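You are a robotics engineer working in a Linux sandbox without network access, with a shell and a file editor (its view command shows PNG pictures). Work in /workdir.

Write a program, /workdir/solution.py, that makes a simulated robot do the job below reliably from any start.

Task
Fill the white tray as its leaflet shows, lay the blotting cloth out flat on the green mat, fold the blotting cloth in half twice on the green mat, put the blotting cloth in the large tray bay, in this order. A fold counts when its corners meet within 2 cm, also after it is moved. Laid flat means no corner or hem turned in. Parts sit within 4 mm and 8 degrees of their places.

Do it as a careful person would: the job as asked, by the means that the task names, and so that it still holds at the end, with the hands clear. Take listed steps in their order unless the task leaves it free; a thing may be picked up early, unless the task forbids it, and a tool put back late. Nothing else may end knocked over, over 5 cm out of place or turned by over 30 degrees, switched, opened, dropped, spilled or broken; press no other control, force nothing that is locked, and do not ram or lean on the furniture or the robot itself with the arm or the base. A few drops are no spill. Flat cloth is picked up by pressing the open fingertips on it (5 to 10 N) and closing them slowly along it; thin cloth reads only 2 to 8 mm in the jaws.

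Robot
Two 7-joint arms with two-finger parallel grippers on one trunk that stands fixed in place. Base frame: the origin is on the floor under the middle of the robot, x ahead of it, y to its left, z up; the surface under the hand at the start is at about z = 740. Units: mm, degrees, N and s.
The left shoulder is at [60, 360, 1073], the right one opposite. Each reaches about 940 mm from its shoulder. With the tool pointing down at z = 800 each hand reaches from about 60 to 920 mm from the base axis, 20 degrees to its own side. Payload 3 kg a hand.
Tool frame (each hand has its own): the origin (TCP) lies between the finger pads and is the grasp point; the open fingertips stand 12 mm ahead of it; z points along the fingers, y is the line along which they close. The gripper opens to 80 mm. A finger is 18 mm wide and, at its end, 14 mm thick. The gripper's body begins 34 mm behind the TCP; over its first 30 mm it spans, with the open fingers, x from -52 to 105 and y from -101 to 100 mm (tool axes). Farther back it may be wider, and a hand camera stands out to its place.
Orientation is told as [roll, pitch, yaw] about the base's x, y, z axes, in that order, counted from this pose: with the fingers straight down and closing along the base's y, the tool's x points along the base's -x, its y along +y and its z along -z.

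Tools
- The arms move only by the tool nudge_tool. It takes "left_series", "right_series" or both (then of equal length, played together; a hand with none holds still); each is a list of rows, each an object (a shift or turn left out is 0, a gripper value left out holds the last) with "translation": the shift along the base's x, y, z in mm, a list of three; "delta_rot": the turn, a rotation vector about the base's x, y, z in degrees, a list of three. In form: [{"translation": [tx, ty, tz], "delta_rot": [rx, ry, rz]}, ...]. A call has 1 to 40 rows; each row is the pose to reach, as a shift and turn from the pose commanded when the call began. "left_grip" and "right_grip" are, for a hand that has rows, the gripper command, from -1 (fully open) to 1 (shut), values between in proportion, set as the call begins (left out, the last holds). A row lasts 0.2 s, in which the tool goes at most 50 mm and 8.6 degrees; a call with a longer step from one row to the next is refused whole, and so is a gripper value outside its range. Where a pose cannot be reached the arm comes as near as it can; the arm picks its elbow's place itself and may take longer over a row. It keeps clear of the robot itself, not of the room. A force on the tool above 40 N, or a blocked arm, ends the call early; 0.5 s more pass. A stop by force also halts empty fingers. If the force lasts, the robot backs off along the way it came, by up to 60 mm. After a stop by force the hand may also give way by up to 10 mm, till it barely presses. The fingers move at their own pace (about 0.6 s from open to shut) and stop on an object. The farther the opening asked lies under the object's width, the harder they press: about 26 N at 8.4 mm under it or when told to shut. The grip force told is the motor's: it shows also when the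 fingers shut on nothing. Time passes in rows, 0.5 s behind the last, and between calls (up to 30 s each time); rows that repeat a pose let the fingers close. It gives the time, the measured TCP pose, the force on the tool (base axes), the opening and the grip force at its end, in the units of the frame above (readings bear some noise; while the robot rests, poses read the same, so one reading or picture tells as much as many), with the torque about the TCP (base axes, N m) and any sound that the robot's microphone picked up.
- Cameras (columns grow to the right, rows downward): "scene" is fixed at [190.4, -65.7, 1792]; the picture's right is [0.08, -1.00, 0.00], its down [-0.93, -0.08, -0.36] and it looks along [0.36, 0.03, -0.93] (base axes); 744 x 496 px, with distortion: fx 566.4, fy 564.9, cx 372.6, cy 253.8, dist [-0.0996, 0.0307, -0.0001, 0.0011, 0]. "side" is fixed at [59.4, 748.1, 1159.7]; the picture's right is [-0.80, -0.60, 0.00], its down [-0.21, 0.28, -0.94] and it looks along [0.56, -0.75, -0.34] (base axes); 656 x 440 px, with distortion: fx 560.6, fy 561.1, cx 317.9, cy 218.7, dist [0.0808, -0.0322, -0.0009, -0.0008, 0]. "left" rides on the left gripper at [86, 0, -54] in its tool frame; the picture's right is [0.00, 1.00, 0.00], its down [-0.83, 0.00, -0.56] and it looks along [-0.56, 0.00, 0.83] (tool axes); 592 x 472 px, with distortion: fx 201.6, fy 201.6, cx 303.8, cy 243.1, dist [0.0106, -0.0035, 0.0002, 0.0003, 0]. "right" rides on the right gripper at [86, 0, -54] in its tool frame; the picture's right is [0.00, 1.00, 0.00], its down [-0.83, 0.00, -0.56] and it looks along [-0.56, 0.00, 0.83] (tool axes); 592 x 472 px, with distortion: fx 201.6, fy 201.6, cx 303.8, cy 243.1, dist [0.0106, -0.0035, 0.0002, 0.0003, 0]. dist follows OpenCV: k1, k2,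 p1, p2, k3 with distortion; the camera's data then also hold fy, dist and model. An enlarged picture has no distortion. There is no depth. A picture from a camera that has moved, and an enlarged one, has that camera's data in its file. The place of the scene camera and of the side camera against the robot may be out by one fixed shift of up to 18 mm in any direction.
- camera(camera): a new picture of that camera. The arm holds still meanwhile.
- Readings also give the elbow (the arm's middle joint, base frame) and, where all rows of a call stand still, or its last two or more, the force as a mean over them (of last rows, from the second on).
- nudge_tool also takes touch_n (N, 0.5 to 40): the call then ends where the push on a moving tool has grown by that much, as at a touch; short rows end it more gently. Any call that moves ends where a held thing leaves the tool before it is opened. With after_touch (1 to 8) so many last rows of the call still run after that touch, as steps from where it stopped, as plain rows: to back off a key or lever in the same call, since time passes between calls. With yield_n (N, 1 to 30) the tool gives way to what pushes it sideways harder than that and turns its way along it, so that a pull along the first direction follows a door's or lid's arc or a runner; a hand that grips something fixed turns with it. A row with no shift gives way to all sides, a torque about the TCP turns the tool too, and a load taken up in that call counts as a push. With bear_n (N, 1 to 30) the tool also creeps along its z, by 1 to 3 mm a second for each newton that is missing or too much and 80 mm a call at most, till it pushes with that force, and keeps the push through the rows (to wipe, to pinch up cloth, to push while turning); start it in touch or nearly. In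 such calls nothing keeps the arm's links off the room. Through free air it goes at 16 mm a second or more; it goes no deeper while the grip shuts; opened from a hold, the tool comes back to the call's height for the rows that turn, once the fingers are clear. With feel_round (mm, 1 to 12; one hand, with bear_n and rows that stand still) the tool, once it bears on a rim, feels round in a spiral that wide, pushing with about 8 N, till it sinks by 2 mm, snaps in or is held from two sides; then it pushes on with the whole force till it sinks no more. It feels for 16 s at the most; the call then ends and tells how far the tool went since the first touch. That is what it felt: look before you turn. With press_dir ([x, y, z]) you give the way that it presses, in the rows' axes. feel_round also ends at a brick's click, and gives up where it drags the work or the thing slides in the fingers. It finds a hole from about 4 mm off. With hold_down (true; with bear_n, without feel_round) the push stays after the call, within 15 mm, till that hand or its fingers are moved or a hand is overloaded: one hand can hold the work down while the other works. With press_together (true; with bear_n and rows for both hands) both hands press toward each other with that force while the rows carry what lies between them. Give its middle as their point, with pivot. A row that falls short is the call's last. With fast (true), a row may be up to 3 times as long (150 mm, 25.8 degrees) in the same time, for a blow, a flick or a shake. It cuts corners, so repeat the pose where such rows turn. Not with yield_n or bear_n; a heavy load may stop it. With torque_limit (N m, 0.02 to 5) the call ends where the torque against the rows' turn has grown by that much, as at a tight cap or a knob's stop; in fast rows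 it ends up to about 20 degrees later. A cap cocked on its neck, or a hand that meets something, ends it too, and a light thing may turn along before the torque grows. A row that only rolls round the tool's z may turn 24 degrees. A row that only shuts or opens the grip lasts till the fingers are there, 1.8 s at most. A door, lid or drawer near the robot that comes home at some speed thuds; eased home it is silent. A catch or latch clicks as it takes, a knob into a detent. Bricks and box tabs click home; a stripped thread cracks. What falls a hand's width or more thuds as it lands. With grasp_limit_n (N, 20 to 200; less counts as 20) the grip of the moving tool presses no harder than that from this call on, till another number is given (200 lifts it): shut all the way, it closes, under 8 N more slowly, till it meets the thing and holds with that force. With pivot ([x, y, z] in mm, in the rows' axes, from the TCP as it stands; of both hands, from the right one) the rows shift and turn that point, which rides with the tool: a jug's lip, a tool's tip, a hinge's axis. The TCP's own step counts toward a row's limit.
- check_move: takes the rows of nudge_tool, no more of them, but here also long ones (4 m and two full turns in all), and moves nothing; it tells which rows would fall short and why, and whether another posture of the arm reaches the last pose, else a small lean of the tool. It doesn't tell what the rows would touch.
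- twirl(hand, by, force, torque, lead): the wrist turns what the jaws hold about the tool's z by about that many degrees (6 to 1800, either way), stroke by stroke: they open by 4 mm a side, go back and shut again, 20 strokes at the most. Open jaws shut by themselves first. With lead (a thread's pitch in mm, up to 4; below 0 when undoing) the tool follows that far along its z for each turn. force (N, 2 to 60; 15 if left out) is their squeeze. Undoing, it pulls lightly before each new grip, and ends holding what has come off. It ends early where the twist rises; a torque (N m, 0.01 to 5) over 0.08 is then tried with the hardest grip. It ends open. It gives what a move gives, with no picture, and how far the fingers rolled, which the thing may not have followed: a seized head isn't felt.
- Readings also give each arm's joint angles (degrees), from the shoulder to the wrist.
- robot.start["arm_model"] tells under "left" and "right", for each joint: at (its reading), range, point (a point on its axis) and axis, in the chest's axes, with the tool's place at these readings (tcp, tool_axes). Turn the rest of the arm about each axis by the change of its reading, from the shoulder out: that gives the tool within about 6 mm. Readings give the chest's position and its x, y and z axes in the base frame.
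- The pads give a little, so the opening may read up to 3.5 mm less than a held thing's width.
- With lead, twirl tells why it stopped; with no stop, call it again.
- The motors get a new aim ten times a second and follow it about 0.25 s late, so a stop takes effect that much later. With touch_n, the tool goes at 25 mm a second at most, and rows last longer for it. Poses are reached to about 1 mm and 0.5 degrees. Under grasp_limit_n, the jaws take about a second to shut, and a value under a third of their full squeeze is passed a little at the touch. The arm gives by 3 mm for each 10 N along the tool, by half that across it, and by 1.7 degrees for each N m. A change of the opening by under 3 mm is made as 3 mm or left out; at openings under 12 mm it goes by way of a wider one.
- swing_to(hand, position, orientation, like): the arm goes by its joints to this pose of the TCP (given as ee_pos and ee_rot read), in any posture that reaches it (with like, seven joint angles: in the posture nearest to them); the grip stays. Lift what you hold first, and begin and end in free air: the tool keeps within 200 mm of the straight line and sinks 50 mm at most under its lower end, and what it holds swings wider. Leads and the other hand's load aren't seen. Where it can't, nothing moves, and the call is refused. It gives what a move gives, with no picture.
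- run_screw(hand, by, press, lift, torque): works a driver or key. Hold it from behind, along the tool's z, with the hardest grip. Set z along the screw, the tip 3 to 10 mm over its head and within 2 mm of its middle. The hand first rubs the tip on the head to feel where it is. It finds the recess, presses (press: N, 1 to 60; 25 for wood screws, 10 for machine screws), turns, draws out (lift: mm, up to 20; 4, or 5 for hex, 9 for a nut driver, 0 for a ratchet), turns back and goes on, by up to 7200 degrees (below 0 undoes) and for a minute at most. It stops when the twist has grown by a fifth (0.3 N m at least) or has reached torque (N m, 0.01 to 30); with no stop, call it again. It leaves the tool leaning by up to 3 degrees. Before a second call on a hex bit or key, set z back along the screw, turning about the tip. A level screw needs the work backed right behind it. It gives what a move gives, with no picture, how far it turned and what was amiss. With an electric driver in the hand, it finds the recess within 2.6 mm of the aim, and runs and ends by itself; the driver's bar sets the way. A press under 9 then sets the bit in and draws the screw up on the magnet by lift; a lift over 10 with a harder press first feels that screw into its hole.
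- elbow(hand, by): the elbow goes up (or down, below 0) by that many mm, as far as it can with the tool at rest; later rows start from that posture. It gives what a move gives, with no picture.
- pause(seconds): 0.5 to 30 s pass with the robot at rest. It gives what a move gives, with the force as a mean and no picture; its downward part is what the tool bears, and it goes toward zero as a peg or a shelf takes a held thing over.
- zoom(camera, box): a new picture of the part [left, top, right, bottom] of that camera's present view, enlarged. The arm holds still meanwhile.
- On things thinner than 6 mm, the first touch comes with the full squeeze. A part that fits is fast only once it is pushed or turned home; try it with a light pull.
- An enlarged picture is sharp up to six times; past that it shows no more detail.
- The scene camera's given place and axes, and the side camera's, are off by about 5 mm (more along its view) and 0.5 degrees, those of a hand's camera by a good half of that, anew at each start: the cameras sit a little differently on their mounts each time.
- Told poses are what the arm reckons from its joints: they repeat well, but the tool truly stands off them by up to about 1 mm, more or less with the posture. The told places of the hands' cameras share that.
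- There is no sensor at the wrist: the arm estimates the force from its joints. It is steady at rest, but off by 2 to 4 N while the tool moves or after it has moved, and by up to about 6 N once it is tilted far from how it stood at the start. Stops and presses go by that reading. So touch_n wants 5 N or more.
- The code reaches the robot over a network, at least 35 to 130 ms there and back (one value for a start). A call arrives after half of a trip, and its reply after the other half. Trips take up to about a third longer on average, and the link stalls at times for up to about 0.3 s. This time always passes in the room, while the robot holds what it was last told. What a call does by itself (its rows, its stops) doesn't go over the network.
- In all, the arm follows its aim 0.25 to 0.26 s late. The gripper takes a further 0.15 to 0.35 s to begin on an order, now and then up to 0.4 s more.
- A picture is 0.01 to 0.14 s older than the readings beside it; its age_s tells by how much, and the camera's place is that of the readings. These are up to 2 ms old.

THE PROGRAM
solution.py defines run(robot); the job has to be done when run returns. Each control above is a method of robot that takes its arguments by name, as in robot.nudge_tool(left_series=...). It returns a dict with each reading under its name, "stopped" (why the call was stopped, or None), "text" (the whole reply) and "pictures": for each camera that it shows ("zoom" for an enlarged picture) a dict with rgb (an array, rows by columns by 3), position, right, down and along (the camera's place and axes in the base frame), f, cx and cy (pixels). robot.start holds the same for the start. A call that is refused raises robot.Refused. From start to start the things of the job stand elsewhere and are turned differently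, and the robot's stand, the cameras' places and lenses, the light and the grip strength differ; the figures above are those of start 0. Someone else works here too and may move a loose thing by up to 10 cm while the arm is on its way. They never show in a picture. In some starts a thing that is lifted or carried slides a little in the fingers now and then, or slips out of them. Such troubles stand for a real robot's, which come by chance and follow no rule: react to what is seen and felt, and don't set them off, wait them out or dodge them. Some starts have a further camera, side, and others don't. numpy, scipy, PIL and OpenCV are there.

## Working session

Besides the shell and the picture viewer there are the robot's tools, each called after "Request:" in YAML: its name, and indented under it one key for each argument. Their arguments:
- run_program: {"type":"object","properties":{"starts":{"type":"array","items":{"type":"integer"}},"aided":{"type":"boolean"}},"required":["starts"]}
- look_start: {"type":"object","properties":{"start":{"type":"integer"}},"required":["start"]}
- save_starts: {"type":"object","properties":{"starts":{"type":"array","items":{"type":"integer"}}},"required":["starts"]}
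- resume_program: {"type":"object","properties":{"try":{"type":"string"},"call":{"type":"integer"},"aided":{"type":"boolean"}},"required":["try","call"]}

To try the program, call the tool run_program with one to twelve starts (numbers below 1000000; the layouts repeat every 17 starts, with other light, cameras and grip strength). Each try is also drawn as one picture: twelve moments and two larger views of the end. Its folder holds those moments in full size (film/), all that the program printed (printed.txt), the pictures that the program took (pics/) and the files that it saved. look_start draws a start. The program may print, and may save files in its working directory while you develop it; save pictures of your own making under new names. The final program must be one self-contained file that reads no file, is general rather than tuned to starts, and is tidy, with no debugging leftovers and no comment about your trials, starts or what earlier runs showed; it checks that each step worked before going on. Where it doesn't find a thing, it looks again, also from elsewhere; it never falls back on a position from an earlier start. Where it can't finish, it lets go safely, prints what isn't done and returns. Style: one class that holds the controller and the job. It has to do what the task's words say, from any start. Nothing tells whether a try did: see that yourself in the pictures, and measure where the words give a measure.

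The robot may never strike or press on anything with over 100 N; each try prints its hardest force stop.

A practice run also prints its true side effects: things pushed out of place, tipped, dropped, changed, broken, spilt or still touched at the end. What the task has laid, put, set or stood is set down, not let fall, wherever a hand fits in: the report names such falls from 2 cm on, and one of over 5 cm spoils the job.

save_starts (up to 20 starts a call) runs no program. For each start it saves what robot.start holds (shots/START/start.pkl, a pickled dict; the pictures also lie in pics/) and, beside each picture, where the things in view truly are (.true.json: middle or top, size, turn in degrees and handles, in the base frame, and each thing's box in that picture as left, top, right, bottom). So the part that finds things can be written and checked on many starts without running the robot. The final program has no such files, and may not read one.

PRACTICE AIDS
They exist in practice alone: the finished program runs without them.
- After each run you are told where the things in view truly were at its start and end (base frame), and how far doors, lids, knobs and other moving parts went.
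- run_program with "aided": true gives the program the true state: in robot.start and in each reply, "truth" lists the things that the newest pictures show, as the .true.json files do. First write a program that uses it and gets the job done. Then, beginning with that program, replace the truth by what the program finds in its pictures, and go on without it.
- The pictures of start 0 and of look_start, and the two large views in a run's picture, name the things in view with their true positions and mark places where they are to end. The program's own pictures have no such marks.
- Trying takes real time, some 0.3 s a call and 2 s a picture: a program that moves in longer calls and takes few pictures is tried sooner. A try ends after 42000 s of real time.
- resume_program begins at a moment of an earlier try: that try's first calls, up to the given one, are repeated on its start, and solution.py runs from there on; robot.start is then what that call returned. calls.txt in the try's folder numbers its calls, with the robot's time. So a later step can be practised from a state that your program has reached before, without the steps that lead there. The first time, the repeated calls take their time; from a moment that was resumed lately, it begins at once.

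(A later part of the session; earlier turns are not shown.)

```bash
cd /workdir && cat dev/p0_head.py dev/p2_motion.py dev/p7_main.py; cat dev/mk.sh
```

```text
"""Fill the build-up tray, lay the blotting cloth flat, fold it twice and put it in the tray."""
from contextlib import suppress
from functools import partial
from itertools import product

import cv2
import numpy as np
from scipy.optimize import least_squares
from scipy.spatial.transform import Rotation

# Units: mm, degrees, N. A pose is a pair (position, rotation matrix) in the base frame.
HANDS = ("left", "right")
UP = np.array([0.0, 0.0, 1.0])
DOWN = np.diag([-1.0, 1.0, -1.0])   # tool axes with the fingers straight down
BENCH = 740.0                       # height of the bench top
TIP = 12.3                          # fingertips ahead of the TCP

# Arm: wrist centre behind and beside the TCP, its reach, and the middle of the hand's roll range.
WRIST_BACK, WRIST_SIDE, WRIST_REACH = 207.0, 88.0, 712.0
ROLL_MIDDLE = {"left": -45.0, "right": 45.0}
ROLL_SPAN = 150.0
PARK = {"left": (290.0, 600.0, 1060.0), "right": (290.0, -660.0, 1060.0)}

# Cloth: its side, the jaws' opening for a pinch, and how far from a side edge the pinch is made.
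CLOTH, PINCH, PINCH_SIDE = 270.0, 38.0, 14.0
HEM = 5.0                           # cloth left outside the jaws when an edge is pinched
END_PINCH = 46.0                    # opening for taking two layers at a strip's end
END_SHARE = 0.62                    # where that is done, from the strip's open edge to its crease
CORNER_DEPTH = 24.0                 # how far from its open corner the folded cloth is taken
CLOTH_STEPS = ["lay the cloth out flat", "fold it once", "fold it a second time", "put it in the bay"]


class Unfinished(Exception):
    """A step could not be done."""


def other(hand):
    return HANDS[hand == "left"]


def unit(v):
    v = np.asarray(v, float)
    return v / np.linalg.norm(v)


def norm(v):
    return float(np.linalg.norm(v))


def turn(vector):
    """Rotation matrix of a rotation vector in degrees."""
    return Rotation.from_rotvec(np.radians(vector)).as_matrix()


def turn_vector(rot):
    return np.degrees(Rotation.from_matrix(rot).as_rotvec())


def wrap(angle, period=360.0):
    return (angle + period / 2) % period - period / 2


def heading(v):
    return float(np.degrees(np.arctan2(v[1], v[0])))


def toward(angle):
    return np.array([np.cos(np.radians(angle)), np.sin(np.radians(angle)), 0.0])


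def at_height(point, z):
    return np.array([point[0], point[1], z], float)


def ease(t):
    return t * t * (3 - 2 * t)


def tool_rot(yaw, lean=(0.0, 0.0)):
    """Tool axes for a yaw and a lean (degrees by which the fingers point toward +x and +y)."""
    return turn([lean[1], -lean[0], 0.0]) @ turn(UP * yaw) @ DOWN


def yaw_and_lean(rot):
    """Inverse of tool_rot."""
    z = rot[:, 2]
    side = max(np.hypot(z[0], z[1]), 1e-9)
    lean = z[:2] / side * np.degrees(np.arctan2(side, -z[2]))
    return heading(-(turn([lean[1], -lean[0], 0.0]).T @ rot)[:, 0]), lean


    # ---------------------------------------------------------------- moving the arms

    def pose(self, hand):
        """The measured pose of a hand."""
        rot = Rotation.from_euler("xyz", self.state[hand + "_ee_rot"], degrees=True).as_matrix()
        return np.array(self.state[hand + "_ee_pos"], float), rot @ DOWN

    def width(self, hand):
        return float(self.state[hand + "_width"])

    def roll(self, hand, point, yaw):
        """How far a yaw lies from the middle of the wrist's range at that point."""
        return wrap(yaw - heading(point - self.shoulder[hand]) - ROLL_MIDDLE[hand])

    def spare_reach(self, hand, pose):
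        """How much farther the arm could stretch at that pose."""
        z = pose[1][:, 2]
        arm = pose[0] - WRIST_BACK * z - self.shoulder[hand]
        along = arm @ z
        return WRIST_REACH - np.hypot(along, norm(arm - along * z) - WRIST_SIDE)

    def reaches(self, hand, pose):
        return (self.spare_reach(hand, pose) > 0
                and abs(self.roll(hand, pose[0], yaw_and_lean(pose[1])[0])) < ROLL_SPAN)

    def leaned(self, hand, point, yaw, lean=(0.0, 0.0), spare=4.0):
        """The pose at that point, leaning outward by no more than the arm's reach demands."""
        out = unit((point - self.shoulder[hand])[:2])
        for extra in np.arange(0.0, 45.0, 0.5):
            pose = point, tool_rot(yaw, np.asarray(lean) + extra * out)
            if self.spare_reach(hand, pose) > spare:
                break
        return pose

    def between(self, hand, a, b, shares):
        """Poses from a to b, the wrist rolling the way that its range allows."""
        (yaw_a, lean_a), (yaw_b, lean_b) = yaw_and_lean(a[1]), yaw_and_lean(b[1])
        swing = heading(b[0] - self.shoulder[hand]) - heading(a[0] - self.shoulder[hand])
        by = self.roll(hand, b[0], yaw_b) - self.roll(hand, a[0], yaw_a) + swing
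        if abs(wrap(by)) < 15:
            by = wrap(by)
        return [(a[0] + s * (b[0] - a[0]), tool_rot(yaw_a + s * by, lean_a + s * (lean_b - lean_a)))
                for s in shares]

    def row_count(self, hand, a, b, step):
        probe = [a] + self.between(hand, a, b, np.arange(1, 9) / 8)
        angle = sum(norm(turn_vector(q[1] @ p[1].T)) for p, q in zip(probe, probe[1:]))
        return int(max(1, np.ceil(norm(b[0] - a[0]) / step), np.ceil(angle / 7.8)))

    def route(self, hand, goals, step):
        """Rows that lead from the commanded pose through the goals."""
        path = [self.aim[hand]]
        for goal in goals:
            count = self.row_count(hand, path[-1], goal, step)
            path += self.between(hand, path[-1], goal, np.arange(1, count + 1) / count)
        return path[1:]

    def rows(self, hand, path):
        point, rot = self.aim[hand]
        return [{"translation": (p - point).tolist(), "delta_rot": turn_vector(r @ rot.T).tolist()}
                for p, r in path]

    def play(self, paths, opening=None, **options):
        """Run the hands through their paths together. Returns False if they did not get to the end."""
        count = max(len(path) for path in paths.values())
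        paths = {h: [self.aim[h]] + path + path[-1:] * (count - len(path)) for h, path in paths.items()}
        fine = {h: [] for h in paths}
        for i in range(count):
            pieces = max(self.row_count(h, p[i], p[i + 1], 49.0) for h, p in paths.items())
            for h, p in paths.items():
                fine[h] += self.between(h, p[i], p[i + 1], np.arange(1, pieces + 1) / pieces)
        if opening is not None:
            options.update({h + "_grip": float(np.clip(1 - opening / 40, -1, 1)) for h in paths})
        total = len(next(iter(fine.values())))
        size = int(np.ceil(total / np.ceil(total / 40)))
        for first in range(0, total, size):
            part = {h: path[first:first + size] for h, path in fine.items()}
            series = {h + "_series": self.rows(h, path) for h, path in part.items()}
            self.state = self.robot.nudge_tool(**series, **options)
            stopped = self.state["stopped"] is not None
            stopped |= any(norm(self.pose(h)[0] - path[-1][0]) > 14 for h, path in part.items())
            stopped |= "out of reach" in self.state["text"]
            for h, path in part.items():
                self.aim[h] = self.pose(h) if stopped else path[-1]
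            if stopped:
                return False
        return True

    def move(self, goals, step=45.0, **options):
        """Move hands straight to a pose, or through a list of poses."""
        paths = {h: self.route(h, g if isinstance(g, list) else [g], step) for h, g in goals.items()}
        return self.play(paths, **options)

    def shift(self, hands, by, step=45.0, **options):
        return self.move({h: (self.aim[h][0] + by, self.aim[h][1]) for h in hands}, step, **options)

    def grip(self, hands, opening, rows=1):
        """Open the jaws to a width, or shut them (0), standing still."""
        self.play({h: [self.aim[h]] * rows for h in hands}, opening, grasp_limit_n=40)

    def travel(self, goals, height=BENCH + 170, **options):
        """Go up, across and down to the goals."""
        routes = {}
        for hand, goal in goals.items():
            point, rot = self.aim[hand]
            routes[hand] = [goal]
            if goal[0][2] < height:
                routes[hand].insert(0, (at_height(goal[0], height), goal[1]))
            if point[2] < height:
                routes[hand].insert(0, (at_height(point, height), rot))
        return self.move(routes, 48.0, **options)

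    def park(self, hands=HANDS):
        """Take hands out of the scene camera's view of the bench."""
        goals = {}
        for hand in hands:
            point = np.array(PARK[hand])
            if norm(self.aim[hand][0] - point) > 20:
                yaw = heading(point - self.shoulder[hand]) + ROLL_MIDDLE[hand]
                now = self.roll(hand, self.aim[hand][0], yaw_and_lean(self.aim[hand][1])[0])
                goals[hand] = point, tool_rot(yaw + np.clip(now, -70, 70))
        if goals and not self.travel(goals):
            for hand, goal in goals.items():
                self.raise_elbows([hand])
                self.travel({hand: goal})
        for hand in hands:
            self.untwist(hand)

    def untwist(self, hand):
        """Swing an arm whose shoulder has twisted back to its plain posture, the tool ending where it is."""
        point, rot = self.pose(hand)
        if abs(self.state[hand + "_joint angles"][2]) > 25 and point[2] > BENCH + 250:
            sign, bearing = (-1 if hand == "left" else 1), heading(point - self.shoulder[hand])
            roll = self.roll(hand, point, yaw_and_lean(rot)[0]) + ROLL_MIDDLE[hand]
            with suppress(self.robot.Refused):
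                self.state = self.robot.swing_to(
                    hand=hand, position=self.state[hand + "_ee_pos"], orientation=self.state[hand + "_ee_rot"],
                    like=[sign * bearing, -35, 0, 155, 0, 60, -sign * roll])
                self.aim[hand] = self.pose(hand)

    def raise_elbows(self, hands=HANDS):
        """Bring elbows that have drifted sideways back up, the tools at rest."""
        for hand in hands:
            point, rot = self.pose(hand)
            side = unit(np.cross(UP, point - WRIST_BACK * rot[:, 2] - self.shoulder[hand]))
            if abs((self.state[hand + "_elbow"] - self.shoulder[hand]) @ side) > 110:
                self.state = self.robot.elbow(hand=hand, by=300)


    # ---------------------------------------------------------------- the job

    def __init__(self, robot):
        self.robot, self.state = robot, robot.start
        self.aim = {hand: self.pose(hand) for hand in HANDS}
        self.shoulder = {"left": np.array([60.0, 360.0, 1073.0]), "right": np.array([60.0, -360.0, 1073.0])}
        self.errors = {camera: np.zeros(6) for camera in ("scene", *HANDS)}
        self.white, self.things, self.scene, self.filled = {}, {}, [], []
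        self.overview, self.tray_home, self.cloth, self.rest_shifted = None, None, None, False
        self.at_cloth, self.stage = [], 0
        self.troubles = (Unfinished, robot.Refused)

    def let_go(self):
        """Set down on the mat what cloth the hands still hold, and take them away."""
        self.aim = {hand: self.pose(hand) for hand in HANDS}
        hands = [hand for hand in self.at_cloth if 0.8 < self.width(hand) < 20]
        self.at_cloth = []
        if hands:
            middle = np.mean([self.aim[hand][0] for hand in hands], axis=0)
            if middle[2] > BENCH + 80:
                self.shift(hands, at_height(self.cloth_place(), middle[2]) - middle - [60, 0, 0], 15)
            height = middle[2] - BENCH - TIP - 12
            self.shift(hands, [height / 2, 0, -height], 10)
            self.grip(hands, 50, 3)
        self.park()

    def attempt(self, step, *arguments):
        """Try a step; where it goes wrong, say so and let go."""
        try:
            return step(*arguments)
        except self.troubles as trouble:
            print(f"Trying again: {trouble}.")
            self.let_go()
            return None

    def cloth_stage(self):
        """What the cloth's outline shows: 1 flat, 2 folded once, 3 folded twice, 4 in the bay, 0 none of these."""
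        corners = np.array(self.corners(self.cloth))
        sides = np.linalg.norm(corners - np.roll(corners, -1, axis=0), axis=1)
        if (np.abs(local(self.things["tray"], self.cloth)[:, :2] - BAY) < np.divide(BAY_SIZE, 2) + 5).all():
            return 4
        if (np.abs(local(self.things["mat"], self.cloth)[:, :2]) > np.divide(MAT_SIZE, 2) + 5).any():
            return 0
        if area(self.cloth) > 0.975 * CLOTH ** 2 and all(corner_angle(self.cloth, c) < 125 for c in corners):
            return 1
        if (np.abs(sides - [CLOTH, CLOTH / 2] * 2) < 16).all():
            return 2
        return 3 if (np.abs(sides - CLOTH / 2) < 24).all() else 0

    def cloth_edge(self):
        """The corners to lift the cloth by: those of its right edge, or of its far one once it is on the mat."""
        _, near_right, far_right, far_left = self.corners(self.cloth)
        return (near_right, far_right) if local(self.things["mat"], near_right)[1] > 60 else (far_right, far_left)

    def spread_cloth(self):
        if self.make_room():
            self.see_cloth()
        self.lay_out(*self.cloth_edge())

    def stow_cloth(self):
        """Lay the cloth out, fold it twice and put it away, choosing each step by how the cloth lies."""
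        steps = self.spread_cloth, self.fold_across, self.fold_over, self.put_away
        self.see_cloth()
        for _ in range(12):
            self.attempt(steps[self.stage])
            self.see_cloth(carry(self.things["tray"], [*BAY, 0]) if self.stage == 3 else self.cloth_place())
            seen = self.cloth_stage()
            self.stage = seen if seen <= self.stage + 1 else 0
            if self.stage == len(steps):
                return
        raise Unfinished("the cloth did not lie as it should")

    def run(self):
        try:
            self.calibrate()
            self.fill_tray()
            self.stow_cloth()
            self.fill_tray()
        except self.troubles as trouble:
            with suppress(*self.troubles):
                self.let_go()
            left = [f"put the {part} in the tray" for part in PLACES if part not in self.filled]
            print(f"Stopped: {trouble}. Not done: {', '.join(left + CLOTH_STEPS[self.stage:])}.")
        else:
            print("Done: the tray is filled and the folded cloth lies in its large bay.")
#!/bin/bash
# mk.sh [test file]: build solution.py; the test file is appended inside the class (overrides)
cd /workdir/dev
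{ cat p0_head.py p1_shapes.py p3_vision.py; echo 'class Job:'; cat p2_motion.py p4_look.py p6_parts.py p5_cloth.py p7_main.py; [ -n "$1" ] && { echo '    _run, _play = run, play'; cat t_log.py t_emb.py; for f in "$@"; do cat ../$f; done; }; printf '\n\ndef run(robot):\n    Job(robot).run()\n'; } > ../solution.py
cd ..; python3 -m py_compile solution.py && wc -l solution.py
```

```bash
cd /workdir && cat dev/p5_cloth.py
```

```text
    # ---------------------------------------------------------------- holding cloth

    def tips(self, hand, point, yaw, opening=0.0, lean=(0.0, 0.0)):
        """The pose that puts the fingertips at a point, leaning outward if the reach demands it."""
        rot = self.leaned(hand, point + UP * TIP, yaw, lean, spare=8.0)[1]
        tcp = point - TIP * rot[:, 2]
        return tcp + UP * (point[2] - lowest((tcp, rot), opening)[0]), rot

    def level_tips(self, hand, point, yaw, opening):
        """As tips, but with both fingertips at one height: the hand leans only across its jaws."""
        for pitch in sorted(range(-30, 31, 2), key=abs):
            rot = tool_rot(yaw, pitch * toward(yaw)[:2])
            tcp = point - TIP * rot[:, 2]
            pose = tcp + UP * (point[2] - lowest((tcp, rot), opening)[0]), rot
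            if self.spare_reach(hand, pose) > 4:
                break
        return pose

    def press(self, poses, depth):
        """Lower hands to their poses and by that depth beyond, so slowly at the end that they don't knock."""
        heights = np.linspace(8, -depth, int((8 + depth) / 2.5) + 2)
        paths = {h: self.route(h, [(point + UP * 10, rot)], 8) + [(point + UP * z, rot) for z in heights]
                 for h, (point, rot) in poses.items()}
        if not self.play(paths) and any(self.pose(h)[0][2] > point[2] + 4 for h, (point, _) in poses.items()):
            raise Unfinished("something stopped the hands on their way down")

    def reach_cloth(self, poses, opening):
        """Bring open fingertips over their poses and see that the cloth is still there."""
        for hand, (point, rot) in poses.items():
            if not self.travel({hand: (point + UP * 24, rot)}, opening=opening):
                raise Unfinished("the hands did not get to the cloth")
        for hand in poses:
            self.check_cloth(hand)

    def shut_on_cloth(self, hands):
        self.at_cloth = list(hands)
        self.grip(hands, 0)
        self.grip(hands, 0)
        if not self.holds_cloth(hands):
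            raise Unfinished("the cloth was not caught")

    def line_grasp(self, right, left, inset=0.0):
        """Poses for both hands near the ends of a line across the cloth, or by that inset beside it."""
        along = unit(left - right)
        inward = np.cross(UP, along) * inset
        return {"right": self.level_tips("right", right + inward + along * PINCH_SIDE, heading(along), PINCH),
                "left": self.level_tips("left", left + inward - along * PINCH_SIDE, heading(-along), PINCH)}

    def pinch(self, poses):
        """Pinch one layer of cloth with both hands."""
        self.reach_cloth(poses, PINCH)
        self.press(poses, 3.5)
        self.shut_on_cloth(HANDS)

    def holds_cloth(self, hands):
        return all(self.width(hand) > 0.8 for hand in hands)

    def carry_cloth(self, steps):
        """Lead the hands through poses, step by step, and check that they still hold the cloth."""
        hands = list(steps[0])
        for _ in range(3):
            self.play({h: [step[h] for step in steps] for h in hands})
            if not self.holds_cloth(hands):
                raise Unfinished("the cloth left the fingers")
            gaps = [max(norm(self.pose(h)[0] - step[h][0]) for h in hands) for step in steps]
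            if gaps[-1] < 8:
                return
            steps = steps[int(np.argmin(gaps)):]
            self.raise_elbows(hands)
        raise Unfinished("the arms could not follow the cloth's way")

    def trailing(self, hand, point, yaw, opening=0.0, lean=(0.0, 0.0)):
        """As tips, but near the arm's own base the hand leans so that its wrist stays farther out."""
        out = (point - self.shoulder[hand])[:2]
        return self.tips(hand, point, yaw, opening, lean - unit(out) * np.clip(0.15 * (440 - norm(out)), 0, 34))

    def pair(self, middle, angle, span, lean=(0.0, 0.0), opening=0.0):
        """Both hands on a level line of that heading, the left one ahead, their cameras outward."""
        half = toward(angle) * span / 2
        return {"left": self.trailing("left", middle + half, angle + 180, opening),
                "right": self.trailing("right", middle - half, angle, opening, lean)}

    @staticmethod
    def laying_way(hang, drag, last):
        """Way (ahead, up) of the fingertips that lays down cloth hanging from them, its far end at 0.

        The end touches down earlier and is dragged to its place, which keeps its hem from turning in.
        """
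        count = int((hang + drag) / 10)
        way = [(-drag - 20, hang + 48), (-drag - 16, hang + 34), (-drag - 9, hang + 21)]
        return way + [((hang + 4) * k - drag * (1 - k) ** 2, last + (hang + 12 - last) * (1 - k))
                      for k in np.arange(count + 1) / count]

    # ---------------------------------------------------------------- laying the cloth out

    def cloth_place(self):
        """Middle of the flat cloth on the mat: at easy reach, and as far left as the tray allows."""
        mat = self.things["mat"]
        tray = local(mat, carry(self.things["tray"], SOLIDS["tray"]))
        left = np.clip(tray[:, 1].min() - 32, CLOTH + 8 - MAT_SIZE[1] / 2, MAT_SIZE[1] / 2 - 15)
        room = (MAT_SIZE[0] - CLOTH) / 2 - 14
        return carry(mat, [np.clip(500 - mat[0][0], -room, room), left - CLOTH / 2, 0])

    def shortfall(self, edge, ahead, span):
        """By how much the hands must stop short of a line on the mat, so that the left one clears the tray."""
        points = carry(self.things["tray"], FULL_TRAY)
        for short in (0, 30, 50, 70):
            pose = self.pair(edge - ahead * short, heading(ahead) + 90, span)["left"]
            if clearance(pose, PINCH, points) > 5 and lowest(pose, PINCH)[1] > BENCH + 18:
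                break
        return short

    def lay_out(self, right, left):
        """Lift the cloth by the edge between two corners and lay it on the mat, away from the robot."""
        angle = heading(left - right)
        self.pinch(self.line_grasp(right, left, PINCH / 2 + HEM))
        hang, span = CLOTH - PINCH - HEM, CLOTH - 2 * PINCH_SIDE + 2
        held = {h: at_height(carry(self.aim[h], [0, 0, TIP]), BENCH + 6) for h in HANDS}
        first_span, forward = norm(held["left"] - held["right"]), max(0.0, 510 - held["right"][0])
        lean, steps = np.array([5, 18]) * (angle < 45), []
        for k in ease(np.arange(1, 25) / 24):
            turned, width = angle + (90 - angle) * k, first_span + (span - first_span) * min(1, 3 * k)
            middle = held["right"] + toward(turned) * width / 2 + [forward * k, 0, (hang + 85) * k]
            steps.append(self.pair(middle, turned, width, lean * min(1, 6 * k, 2 - 2 * k)))
        self.carry_cloth(steps)
        self.raise_elbows()
        ahead, beside = self.things["mat"][1].T[:2]
        square, touch = heading(beside), self.cloth_place() - ahead * CLOTH / 2
        short = self.shortfall(touch + ahead * (hang + 4), ahead, span)
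        touch = touch - ahead * short
        way = [touch + ahead * s + UP * z for s, z in self.laying_way(hang, min(100.0, touch[0] - 290), 11)]
        over = at_height(way[0], middle[2])
        self.carry_cloth([self.pair(middle + (over - middle) * [k ** 2, k, k], 90 + (square - 90) * k, span)
                          for k in ease(np.arange(1, 25) / 24)])
        self.raise_elbows()
        self.carry_cloth([self.pair(point, square, span) for point in [(over + way[0]) / 2] + way])
        edge = touch + ahead * hang
        for opening in (0, 14, 28, 42):
            self.move(self.pair(edge - ahead * opening / 2 - UP * 2, square, span, opening=opening), 3.5, opening=opening)
        self.shift(HANDS, UP * 30, 10)
        self.park(["left"])
        for side in (1, -1):
            self.draw_hem(edge - ahead * 9 + beside * side * span / 2, ahead * 54 + beside * side * 3, square, 0)
        if short:
            self.draw_hem(edge + ahead * 40, ahead * short, square - 90, 80)

    def draw_hem(self, spot, by, yaw, opening):
        """Draw the cloth along with the right hand's fingertips on its hem."""
        self.travel({"right": self.tips("right", spot + UP * 28, yaw)}, BENCH + 60, opening=opening)
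        self.press({"right": self.tips("right", spot, yaw)}, 2)
        self.move({"right": self.tips("right", spot + by - UP * 2, yaw)}, 5)
        self.shift(["right"], UP * 50, 15)

    # ---------------------------------------------------------------- folding

    @staticmethod
    def end_grasp(edge, along, tilt=None):
        tilt = 72 / (END_PINCH + 14.5) if tilt is None else tilt
        """The pose that takes both layers at a strip's end: one finger on them, one on the mat beyond."""
        return edge + along * (END_PINCH / 2 - 4) + UP * TIP, tool_rot(heading(along) + 90, along[:2] * tilt)

    def strip_place(self, middle, beside):
        """Where the middle of the strip's open edge is to lie, so that a hand fits at its left end."""
        mat, ahead, points = self.things["mat"], np.cross(beside, UP), self.obstacles()
        nearest = max(410.0, mat[0][0] - MAT_SIZE[0] / 2 + 55)

        def cost(place):
            left, right = place + beside * (CLOTH / 2 + 4), place - beside * (CLOTH / 2 + 4)
            gap = min(beyond_tray(self.things["tray"], line(left, left + ahead * CLOTH / 2)[:, :3]).min() - 3,
                      clearance(self.end_grasp(left + ahead * CLOTH / 2 * END_SHARE, -beside), END_PINCH, points))
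            over = -MAT_SIZE[1] / 2 - local(mat, right)[1]
            return (5 * max(0, 6 - gap) + max(0, over + 25) * 0.3 + max(0, over + 8)
                    + 0.05 * abs((place - middle) @ beside) + 0.08 * abs(place[0] - nearest - 10))

        return min((middle + ahead * (x - middle[0]) + beside * y
                    for x in nearest + np.arange(-20, 51, 10) for y in range(-40, 31, 2)), key=cost)

    def fold_across(self):
        """First fold: both hands lift the cloth's middle line and lay it down away from the robot."""
        near_left, near_right, far_right, far_left = self.corners(self.cloth)
        left, right = (near_left + far_left) / 2, (near_right + far_right) / 2
        angle = heading(left - right)
        left, right = self.edge_point(left, toward(angle)), self.edge_point(right, -toward(angle))
        self.pinch(self.line_grasp(right, left))
        middle, span = (left + right) / 2, norm(left - right) - 2 * PINCH_SIDE
        hang, (ahead, beside) = (CLOTH - PINCH) / 2, self.things["mat"][1].T[:2]
        place, square = self.strip_place(middle, beside), heading(beside)
        way = [place + ahead * s + UP * z for s, z in self.laying_way(hang, 20, 9) + [(hang + 10, 6)]]
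        rise = way[0] - middle
        self.carry_cloth([self.pair(middle + rise * [k ** 3, k ** 3, k] + UP * 6 * (1 - k),
                                    angle + (square - angle) * k ** 3, span) for k in ease(np.arange(1, 15) / 14)]
                         + [self.pair(point, square, span) for point in way])
        self.grip(HANDS, 24, 3)
        self.move({h: [(self.aim[h][0] + ahead * s + UP * z, self.aim[h][1]) for s, z in ((18, 8), (30, 45))]
                   for h in HANDS}, 12)

    def load(self, hand):
        """Force and torque on a hand at rest."""
        self.play({hand: [self.aim[hand]] * 3})
        return np.r_[self.state[hand + "_wrist_force"], self.state[hand + "_ft_torque"]]

    def take_end(self, hand, edge, along):
        """Take both layers at the strip's end: the finger on the mat pushes them against the other."""
        tilt = 72 / (END_PINCH + 14.5)
        self.reach_cloth({hand: self.end_grasp(edge, along)}, END_PINCH)
        for _ in range(4):
            point, rot = self.end_grasp(edge, along, tilt)
            self.move({hand: [(point + UP * 12, rot), (point + UP * 5, rot)]}, 6)
            free = self.load(hand)
            self.move({hand: (point - UP * 5, rot)}, 2.5)
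            load = self.load(hand) - free
            lever = 1000 * np.cross(along, UP) @ load[3:] / max(load[2], 8.0)
            print('lv', round(lever), end=' ')
            if -18 < lever < 15:
                break
            tilt = np.clip(tilt + 0.015 * (lever + 2), 0.5, 2.4)
        self.play({hand: [(point - UP * 5 + along * (END_PINCH / 2 - 2) * k, rot) for k in (0.1, 0.45, 0.8, 1, 1, 1)]},
                  0, grasp_limit_n=40)
        self.shut_on_cloth([hand])

    def pinning(self, pin, along, opening=0.0):
        """The pose in which one fingertip stays on a point while the other, a little raised, moves off along."""
        rot = tool_rot(heading(along) + 90, along[:2] * 4)
        return pin - TIP * rot[:, 2] + rot[:, 1] * np.sign(rot[:, 1] @ along) * opening / 2, rot

    def spread_jaws(self, hand, pin, along, widest):
        """Hold the cloth down with one finger while the other smooths it out."""
        self.press({hand: self.pinning(pin, along)}, 0)
        for opening in range(16, widest + 1, 16):
            self.move({hand: self.pinning(pin, along, opening)}, 4, opening=opening)
        self.shift([hand], UP * 50, 12)

    def fold_over(self):
        """Second fold: the right hand turns the strip's left end over like a page, onto its right end."""
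        near_left, near_right, far_right, far_left = self.corners(self.cloth)
        along = unit(near_right + far_right - near_left - far_left)

        def ends(share):
            return (self.edge_point(near_left + (far_left - near_left) * share, -along),
                    self.edge_point(near_right + (far_right - near_right) * share, along))

        left, right = ends(END_SHARE)
        start, stop = END_PINCH - 6, norm(right - left) - END_PINCH + 4 + self.over
        radius = (stop - END_PINCH + 4) / 2 - 6
        way = [(start + 3, 14), (start + 18, 30), (start + 50, 62), (stop - radius - 20, radius - 4)]
        way += [(stop - radius * (1 - np.sin(a)), max(12, radius * np.cos(a))) for a in np.radians(range(0, 91, 15))]
        self.take_end("right", left, along)
        self.sub('0')
        course = unit(right - left + np.cross(along, UP) * 10)
        goals = [self.tips("right", left + course * s + UP * z, heading(along) + 90) for s, z in way]
        self.carry_cloth([{"right": pose} for pose in self.route("right", goals, 10)])
        self.sub('lo')
        self.spread_jaws("right", left + course * stop + UP * 1.5, along, 64)
        self.sub('rel')
        for share in (0.68, 0.28):
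            pin = ends(share)[1] - along * (END_PINCH + 44) + UP * 0.5
            self.move({"right": self.pinning(pin + UP * 50, along)}, 20, opening=0)
            self.spread_jaws("right", pin, along, 80)
            self.sub('un')

    # ---------------------------------------------------------------- putting the cloth away

    def way_into_bay(self, hand, yaw):
        """The heading at which to lay the packet in the bay, where it first touches, and where the hand ends."""
        tray, options = self.things["tray"], []
        bay, parts = carry(tray, [*BAY, TRAY_FLOOR]), self.obstacles("tray")
        for angle in heading(tray[1][:, 0]) + np.array([45, 135, 225, 315]):
            touch, end = bay + toward(angle) * 100, bay - toward(angle) * (95 - CORNER_DEPTH)
            pose = self.tips(hand, end + UP * 6, angle)
            options.append((abs(wrap(angle - yaw)) + 10 * max(0, abs(self.roll(hand, end, angle)) - 130)
                            + 30 * norm(yaw_and_lean(pose[1])[1])
                            + 50 * max(0, 8 - clearance(pose, 64, parts)), angle, touch, end))
        return min(options, key=lambda option: option[0])[1:]

    def put_away(self):
        """Take the packet by its open corner, where all four layers end, and lay it in the bay."""
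        hand, hang = "right", 170.0
        _, corner, _, opposite = self.corners(self.cloth)
        inward = unit(opposite - corner)
        yaw, spot = heading(inward), corner + inward * CORNER_DEPTH
        grasp = {hand: (spot + UP * TIP, tool_rot(yaw))}
        self.reach_cloth(grasp, 80)
        self.press(grasp, 1)
        self.shut_on_cloth([hand])
        self.carry_cloth([{hand: self.tips(hand, spot + inward * 80 * k * k + UP * (4 + (hang + 75) * k), yaw)}
                          for k in ease(np.arange(1, 17) / 16)])
        for _ in range(3):
            angle, touch, end = self.way_into_bay(hand, yaw)
            over = self.tips(hand, at_height(touch, BENCH + hang + 79), angle)
            self.carry_cloth([{hand: pose} for pose in self.between(hand, self.aim[hand], over, ease(np.arange(1, 21) / 20))])
            if self.still_there(self.look(hand), "tray"):
                break
        way = [touch + UP * (hang + z) for z in (65, 45, 28, 20)]
        way += [touch + (end - touch) * k + UP * (6 + (hang + 14) * (1 - k) ** 1.25) for k in np.arange(1, 21) / 20]
        self.carry_cloth([{hand: self.tips(hand, point, angle)} for point in way])
        self.grip([hand], 64, 4)
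        self.shift([hand], UP * 45, 15)
        self.grip([hand], 0)
        self.move({hand: [self.tips(hand, end + toward(angle) * s + UP * z, angle)
                          for s, z in ((50, 40), (50, 7), (-22, 6), (-22, 50))]}, 8)
```

```bash
cd /workdir && cat dev/p1_shapes.py dev/p4_look.py
```

```text
def placed(x, y, yaw, z=BENCH):
    """The pose of a thing that stands level."""
    return np.array([x, y, z], float), turn(UP * yaw)


def carry(pose, points):
    """Points of a thing's own frame, in the base frame."""
    return np.asarray(points, float) @ pose[1].T + pose[0]


def local(pose, points):
    return (np.asarray(points, float) - pose[0]) @ pose[1]


def chain(a, b):
    """Pose b, given in the frame of pose a, in the base frame."""
    return carry(a, b[0]), a[1] @ b[1]


def inverse(pose):
    return -pose[0] @ pose[1], pose[1].T


def line(a, b, step=4.0):
    """Points along a line, each followed by the line's direction."""
    a, b = np.array(a, float), np.array(b, float)
    count = max(2, int(round(norm(b - a) / step)) + 1)
    return np.c_[np.linspace(a, b, count), np.tile(unit(b - a), (count, 1))]


def rectangle(length, width, z, centre=(0.0, 0.0), step=4.0, trim=0.0):
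    """A level rectangle, run round anticlockwise."""
    corners = np.array([[-1, -1, 0], [1, -1, 0], [1, 1, 0], [-1, 1, 0]]) * [length / 2, width / 2, 0]
    corners = corners + [*centre, z]
    sides = zip(corners, np.roll(corners, -1, axis=0))
    return np.vstack([line(a + trim * unit(b - a), b - trim * unit(b - a), step) for a, b in sides])


def circle(radius, z, centre=(0.0, 0.0), count=40):
    angle = np.arange(count) * 2 * np.pi / count
    c, s = np.cos(angle), np.sin(angle)
    return np.c_[centre[0] + radius * c, centre[1] + radius * s, 0 * c + z, -s, c, 0 * c]


def hull_points(*outlines):
    return np.vstack(outlines)[:, :3]


# The things in their own frames (origin in the middle of the underside).
TRAY_SIZE, TRAY_FLOOR, TRAY_WALL = (204.0, 310.0), 4.0, 13.7
POCKET, RING, BAY, BAY_SIZE = (-40.0, -84.0), (58.0, -84.0), (0.0, 54.0), (196.0, 194.0)
PLACES = {"plate": (*POCKET, TRAY_FLOOR), "cup": (*RING, TRAY_FLOOR), "brush": (0.0, -134.5, 22.8)}
MAT_SIZE = (390.0, 400.0)
WORK_MIDDLE, WORK_HALF = (90.0, 250.0, 0.0), (320.0, 480.0)   # the bench's working area, from the mat
LEAFLET_SLOPE = 0.565
SOLIDS = {
    "tray": hull_points(
        rectangle(204, 310, TRAY_WALL), rectangle(196, 302, TRAY_WALL),
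        rectangle(196, 4, TRAY_WALL, (0, -45)), rectangle(98, 68, 8.5, POCKET), circle(30, 10.5, RING),
        *(rectangle(8, 25, z, (u, -134.5)) for u in (-60, 35) for z in (15, 25))),
    "plate": hull_points(*(rectangle(85, 55, z) for z in (1, 8, 15)), rectangle(55, 28, 15)),
    "cup": hull_points(*(circle(22.5 + z / 20, z) for z in (1, 10, 20, 30, 40, 50)), circle(12, 50)),
    "rest": hull_points(rectangle(115, 32, 7),
                        *(rectangle(10, 30, z, (u, 0)) for u in (-47, 47) for z in (15, 25))),
    "brush": hull_points(*(line((-85, y, z), (85, y, z)) for y, z in ((-4, 0), (4, 0), (0, 4), (0, -4)))),
    "leaflet": hull_points(*(line((z * LEAFLET_SLOPE, -210, z), (z * LEAFLET_SLOPE, 210, z), 8)
                             for z in range(0, 265, 8))),
}
FULL_TRAY = np.vstack([SOLIDS["tray"]] + [SOLIDS[part] + place for part, place in PLACES.items()])

# For each part: its width in the jaws, their opening to take it, and their opening to let it go.
JAWS = {"plate": (55, 70, 63), "cup": (49, 72, 62), "brush": (8, 20, 14)}


def beyond_tray(tray, points):
    """How far points lie outside the outline of a tray at that pose."""
    return np.linalg.norm((np.abs(local(tray, points)[..., :2]) - np.divide(TRAY_SIZE, 2)).clip(0), axis=-1)


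def gripper_boxes(opening):
    """The gripper as boxes (low corner, high corner) in its tool frame, for y >= 0; fingers first."""
    half = opening / 2
    return np.array([
        [[-9, half, -8], [9, half + 14.5, TIP]],
        [[-10, half, -24], [10, half + 21, -8]],
        [[-11, half, -36], [11, half + 26, -24]],
        [[-15, 0, -43], [15, 98, -35]],
        [[-20, 0, -113], [20, 103, -43]],
        [[-56, 0, -86], [-20, 20, -46]],
        [[20, 0, -90], [110, 14, -50]],
        [[-50, 0, -260], [50, 50, -113]]], float)


def clearance(pose, opening, points):
    """Least distance between the gripper and the points; negative where they reach into it."""
    near = local(pose, points)
    near = near[(np.abs(near[:, :2]) < 150).all(axis=1)]
    if not len(near):
        return 40.0
    near[:, 1] = np.abs(near[:, 1])
    boxes = gripper_boxes(opening)
    gaps = np.maximum(boxes[:, None, 0] - near, near - boxes[:, None, 1])
    inside = gaps.max(axis=2)
    return min(40.0, float(np.where(inside < 0, inside, np.linalg.norm(gaps.clip(0), axis=2)).min()))


def lowest(pose, opening):
    """Heights of the fingers' lowest point and of the body's."""
    boxes, up = gripper_boxes(opening), pose[1][2].copy()
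    up[1] = -abs(up[1])
    heights = pose[0][2] + np.minimum(boxes[:, 0] * up, boxes[:, 1] * up).sum(axis=1)
    return heights[0], heights[2:].min()



    # ---------------------------------------------------------------- looking

    def view(self, camera, picture):
        """A picture with its camera's place, corrected as far as that is known."""
        rgb = picture["rgb"].astype(np.float32)
        view = corrected({
            "camera": camera, "rgb": rgb, "white": self.white.get(camera, np.full(3, rgb.mean())),
            "hidden": np.zeros(rgb.shape[:2], bool), "shades": {},
            "told": (np.array(picture["position"]), np.c_[picture["right"], picture["down"], picture["along"]]),
            "mount": self.pose(camera)[1] if camera in HANDS else np.eye(3),
            "lens": np.zeros(5) if picture.get("dist") is None else picture["dist"],
            "focal": np.array([picture["f"], picture.get("fy") or picture["f"]]),
            "centre": np.array([picture["cx"], picture["cy"]])}, self.errors[camera])
        if camera not in HANDS:
            return view
        boxes, pose = gripper_boxes(self.width(camera)), self.pose(camera)
        finger = np.array([corner for box in boxes[:3] for corner in product(*box.T)])
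        view["hidden"][int(project(view, carry(pose, boxes[3, 1] * [1, 0, 1]))[1]):] = True
        return hiding(view, [carry(pose, finger * [1, side, 1]) for side in (1, -1)])

    def look(self, camera):
        return self.view(camera, self.robot.camera(camera=camera)["pictures"][camera])

    def zoom(self, middle, half, tiles=1):
        """Enlarged scene pictures that together show the bench within half of the middle."""
        scene = self.view("scene", self.overview)
        size = np.array(scene["rgb"].shape[1::-1])
        corners = project(scene, at_height(middle, BENCH) + rectangle(*np.multiply(half, [2, 2]), 10, step=50)[:, :3])
        low, high = corners.min(axis=0).clip(0, size - 40), corners.max(axis=0).clip(40, size)
        views, part = [], (high - low) / tiles
        for place in product(range(tiles), repeat=2):
            box = np.r_[(low + part * place - 4).clip(0), (low + part * place + part + 4).clip(0, size)]
            reply = self.robot.zoom(camera="scene", box=box.astype(int).tolist())
            views.append(self.view("scene", reply["pictures"]["zoom"]))
        return views

    def look_from(self, hand, point, yaw=0.0):
        """A picture from a hand whose fingertips stand at that point."""
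        self.park([other(hand)])
        self.travel({hand: self.tips(hand, point, yaw)}, opening=80)
        return self.look(hand)

    def look_at(self, point):
        hand = "left" if point[1] > -20 else "right"
        return self.look_from(hand, at_height(point, BENCH + 170) - [60, 0, 0])

    def calibrate(self):
        """Find mat and tray, and from views of both work out how each camera sits and tints."""
        for aside in (290, 170, 420, 290):
            self.park()
            self.errors = {camera: np.zeros(6) for camera in self.errors}
            self.overview = self.robot.camera(camera="scene")["pictures"]["scene"]
            scene = [self.view("scene", self.overview)]
            told = search(scene, "mat", np.array([550, -200, BENCH]), (280, 550), range(-4, 5))[1]
            told = fit(scene, "mat", told, (12, 6, 3, 2), leeway=(20, 0, 0))[0]
            middle, views = np.array([np.clip(told[0] - 20, 450, 560), told[1], BENCH]), []
            for hand, y, yaws in (("left", aside + 20, (0, -90, -170)), ("right", 130, (0, 90, 170))):
                views += [self.look_from(hand, middle + [0, y, 228], yaw) for yaw in yaws]
            self.park()
            mat = fit(views[3:], "mat", search(views[3:4], "mat", at_height(told, BENCH), 50, range(-2, 3))[1])
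            self.errors["scene"][:3] = mat[0] - told
            beside = mat[0] + [-20, aside, 0]
            views += self.zoom(mat[0], 240) + self.zoom(beside, 250)
            errors, poses = fit_cameras(views, {"mat": mat}, self.errors)
            chosen = views[0], views[3], views[-1]
            poses["tray"] = max((search([corrected(view, errors[view["camera"]])], "tray", beside, 160, range(0, 360, 2))
                                 for view in chosen), key=lambda found: found[0])[1]
            errors, poses = fit_cameras(views, poses, errors)
            chosen = [corrected(view, errors[view["camera"]]) for view in chosen]
            if all(agreement([view], "tray", poses["tray"]) > 0.68 for view in chosen):
                floor = carry(poses["tray"], rectangle(100, 100, TRAY_FLOOR, BAY)[:, :3])
                for view in chosen:
                    colours = sample(view["rgb"], project(view, floor)[None])[0]
                    self.white[view["camera"]] = np.nanmedian(colours, axis=0) * BENCH_TO_TRAY
                self.errors, self.things, self.tray_home = errors, poses, poses["tray"]
                return
        raise Unfinished("the mat and the tray were not found")

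    def may_lie(self, thing, points):
        """Where a thing is to be sought: the leaflet behind the tray, all else in front of the leaflet."""
        ahead = local(self.things["mat"], points)
        if thing == "tray":
            return ahead[..., 0] < 250
        if thing == "leaflet":
            return (ahead[..., 0] > 170) & (ahead[..., 1] > 250) & (beyond_tray(self.things["tray"], points) > 15)
        return local(self.things["leaflet"], points)[..., 0] < 10

    def sightings(self, thing):
        """Ever wider looks for a thing, each giving its pose or None."""
        known, allowed = self.things.get(thing), partial(self.may_lie, thing)
        level = [0, 0, 8 * (thing == "brush")]
        if known is not None:
            yield find(self.scene, thing, known[0], 25, heading(known[1][:, 0]))
        if thing != "cup":
            yield find(self.scene, thing, carry(self.things["mat"], WORK_MIDDLE) + level, WORK_HALF, allowed=allowed)
        if known is not None:
            yield find([self.look_at(known[0])], thing, known[0], 25)
        for spot in carry(self.things["mat"], [[170, 570, 0], [170, 330, 0], [0, 500, 0], [50, 100, 0]]):
            yield find([self.look_at(spot)], thing, spot + level, 200, allowed=allowed)

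    def survey(self, *names):
        """Take new pictures of the bench and find these things anew."""
        self.park()
        self.scene = self.zoom(carry(self.things["mat"], WORK_MIDDLE), WORK_HALF, tiles=2)
        for thing in names:
            pose = next((pose for pose in self.sightings(thing) if pose is not None), None)
            if pose is None:
                raise Unfinished(f"the {thing} was not found")
            self.remember(thing, pose)

    def remember(self, thing, pose):
        """Note a thing's pose; what has been put in the tray goes with it."""
        tray = self.things["tray"]
        if thing == "tray":
            if norm(pose[0] - tray[0]) > 15:
                self.tray_home = pose
            for part in self.filled:
                self.things[part] = chain(pose, chain(inverse(tray), self.things[part]))
        if thing in ("tray", "plate", "cup"):
            raised = thing != "tray" and beyond_tray(tray, pose[0]) == 0
            pose = placed(*pose[0][:2], heading(pose[1][:, 0]), BENCH + TRAY_FLOOR * raised)
        self.things[thing] = pose

    def still_there(self, view, thing):
        """Take a thing's pose from a hand's view; False if it is not where it was thought to be."""
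        before = self.things[thing]
        if thing == "tray":
            cloth = cv2.dilate((shade(view, "teal") > 0.35).astype(np.uint8), np.ones((3, 3), np.uint8))
            view = hiding(view, [carry(self.things[part], SOLIDS[part]) for part in ("plate", "cup")])
            view["hidden"] |= cloth > 0
        pose = fit([view], thing, before, leeway=(0.3 * (thing == "tray"), 0, 0))
        if thing in ("plate", "cup") and agreement([view], thing, pose) < 0.62:
            pose = fit([view], thing, pose, (8, 5, 2.5, 1.5), leeway=(4, 6, 6) if thing == "plate" else (3, 0, 0))
        if agreement([view], thing, pose) < 0.42:
            pose = find([view], thing, before[0], 125, heading(before[1][:, 0]), partial(self.may_lie, thing))
            if pose is None:
                raise Unfinished(f"the {thing} was lost from sight")
        self.remember(thing, pose)
        return norm((pose[0] - before[0])[:2]) < 7

    def measure_brush(self):
        """The brush may rest on other things: views from two sides give its height and slope."""
        pose = self.things["brush"]
        hand = "left" if pose[0][1] > -20 else "right"
        side = 1 if hand == "left" else -1
        foot = at_height(carry(pose, [-25, 0, 0]), BENCH)
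        aside = 140 * side * (side * pose[1][0, 0] * pose[1][1, 0] > 0.2)
        views = [self.look_from(hand, foot + [-60, aside, 100]), self.look_from(hand, foot + [-15, 0, 140], -90 * side)]
        for reaches in ((14, 8, 4, 2), (4, 2, 1.5)):
            pose = tip_first(views, fit(views + self.scene, "brush", pose, reaches, leeway=(12, 0, 6)))
        if min(agreement([view], "brush", pose) for view in views) < 0.4:
            raise Unfinished("the brush was lost from sight")
        self.things["brush"] = pose

    def see_cloth(self, middle=None):
        """The cloth's outline, sought near the middle if one is given and else on the whole bench."""
        self.park()
        outline = None if middle is None else cloth_outline(self.zoom(middle, 210), middle, 260)
        if outline is None or np.abs(outline - middle).max() > 200:
            self.survey("tray")
            middle = carry(self.things["mat"], WORK_MIDDLE)
            outline = cloth_outline(self.scene, middle, WORK_HALF)
        for spot in carry(self.things["mat"], [[0, 550, 0], [0, 0, 0], [0, 280, 0]]):
            if outline is None:
                outline = cloth_outline([self.look_at(spot)], spot, 260)
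        if outline is None:
            raise Unfinished("the cloth was not found")
        self.cloth = outline
        return outline

    def corners(self, outline):
        """An outline's corners: near left, near right, far right, far left."""
        ways = np.array([[-1, 1, 0], [-1, -1, 0], [1, -1, 0], [1, 1, 0]]) @ self.things["mat"][1].T
        return [outline[np.argmax(outline @ way)] + way * 0.7 for way in ways]

    def edge_point(self, point, outward):
        """Where a finger's width of the cloth ends, going outward along a line through the point."""
        offsets = self.cloth - point
        return point + outward * (offsets[np.abs(offsets @ np.cross(UP, outward)) < 10] @ outward).max()

    def check_cloth(self, hand):
        """Make sure with a hand's camera that the cloth's edges near that hand are where they were."""
        view, outline = self.look(hand), self.cloth + UP
        inward = np.cross(UP, np.roll(outline, -8, axis=0) - np.roll(outline, 8, axis=0))
        inward /= np.linalg.norm(inward, axis=1, keepdims=True) + 1e-9
        inside, outside = (sample(shade(view, "teal"), project(view, outline + k * inward)[None])[0] for k in (6, -6))
        seen = np.isfinite(inside - outside) & (np.linalg.norm((outline - view["place"])[:, :2], axis=1) < 100)
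        share = ((inside - outside)[seen] > 0.15).mean() if seen.any() else 1.0
        if share < 0.75: print('cloth share', round(share, 2))
        if share < 0.5:
            raise Unfinished("the cloth has been moved")
```

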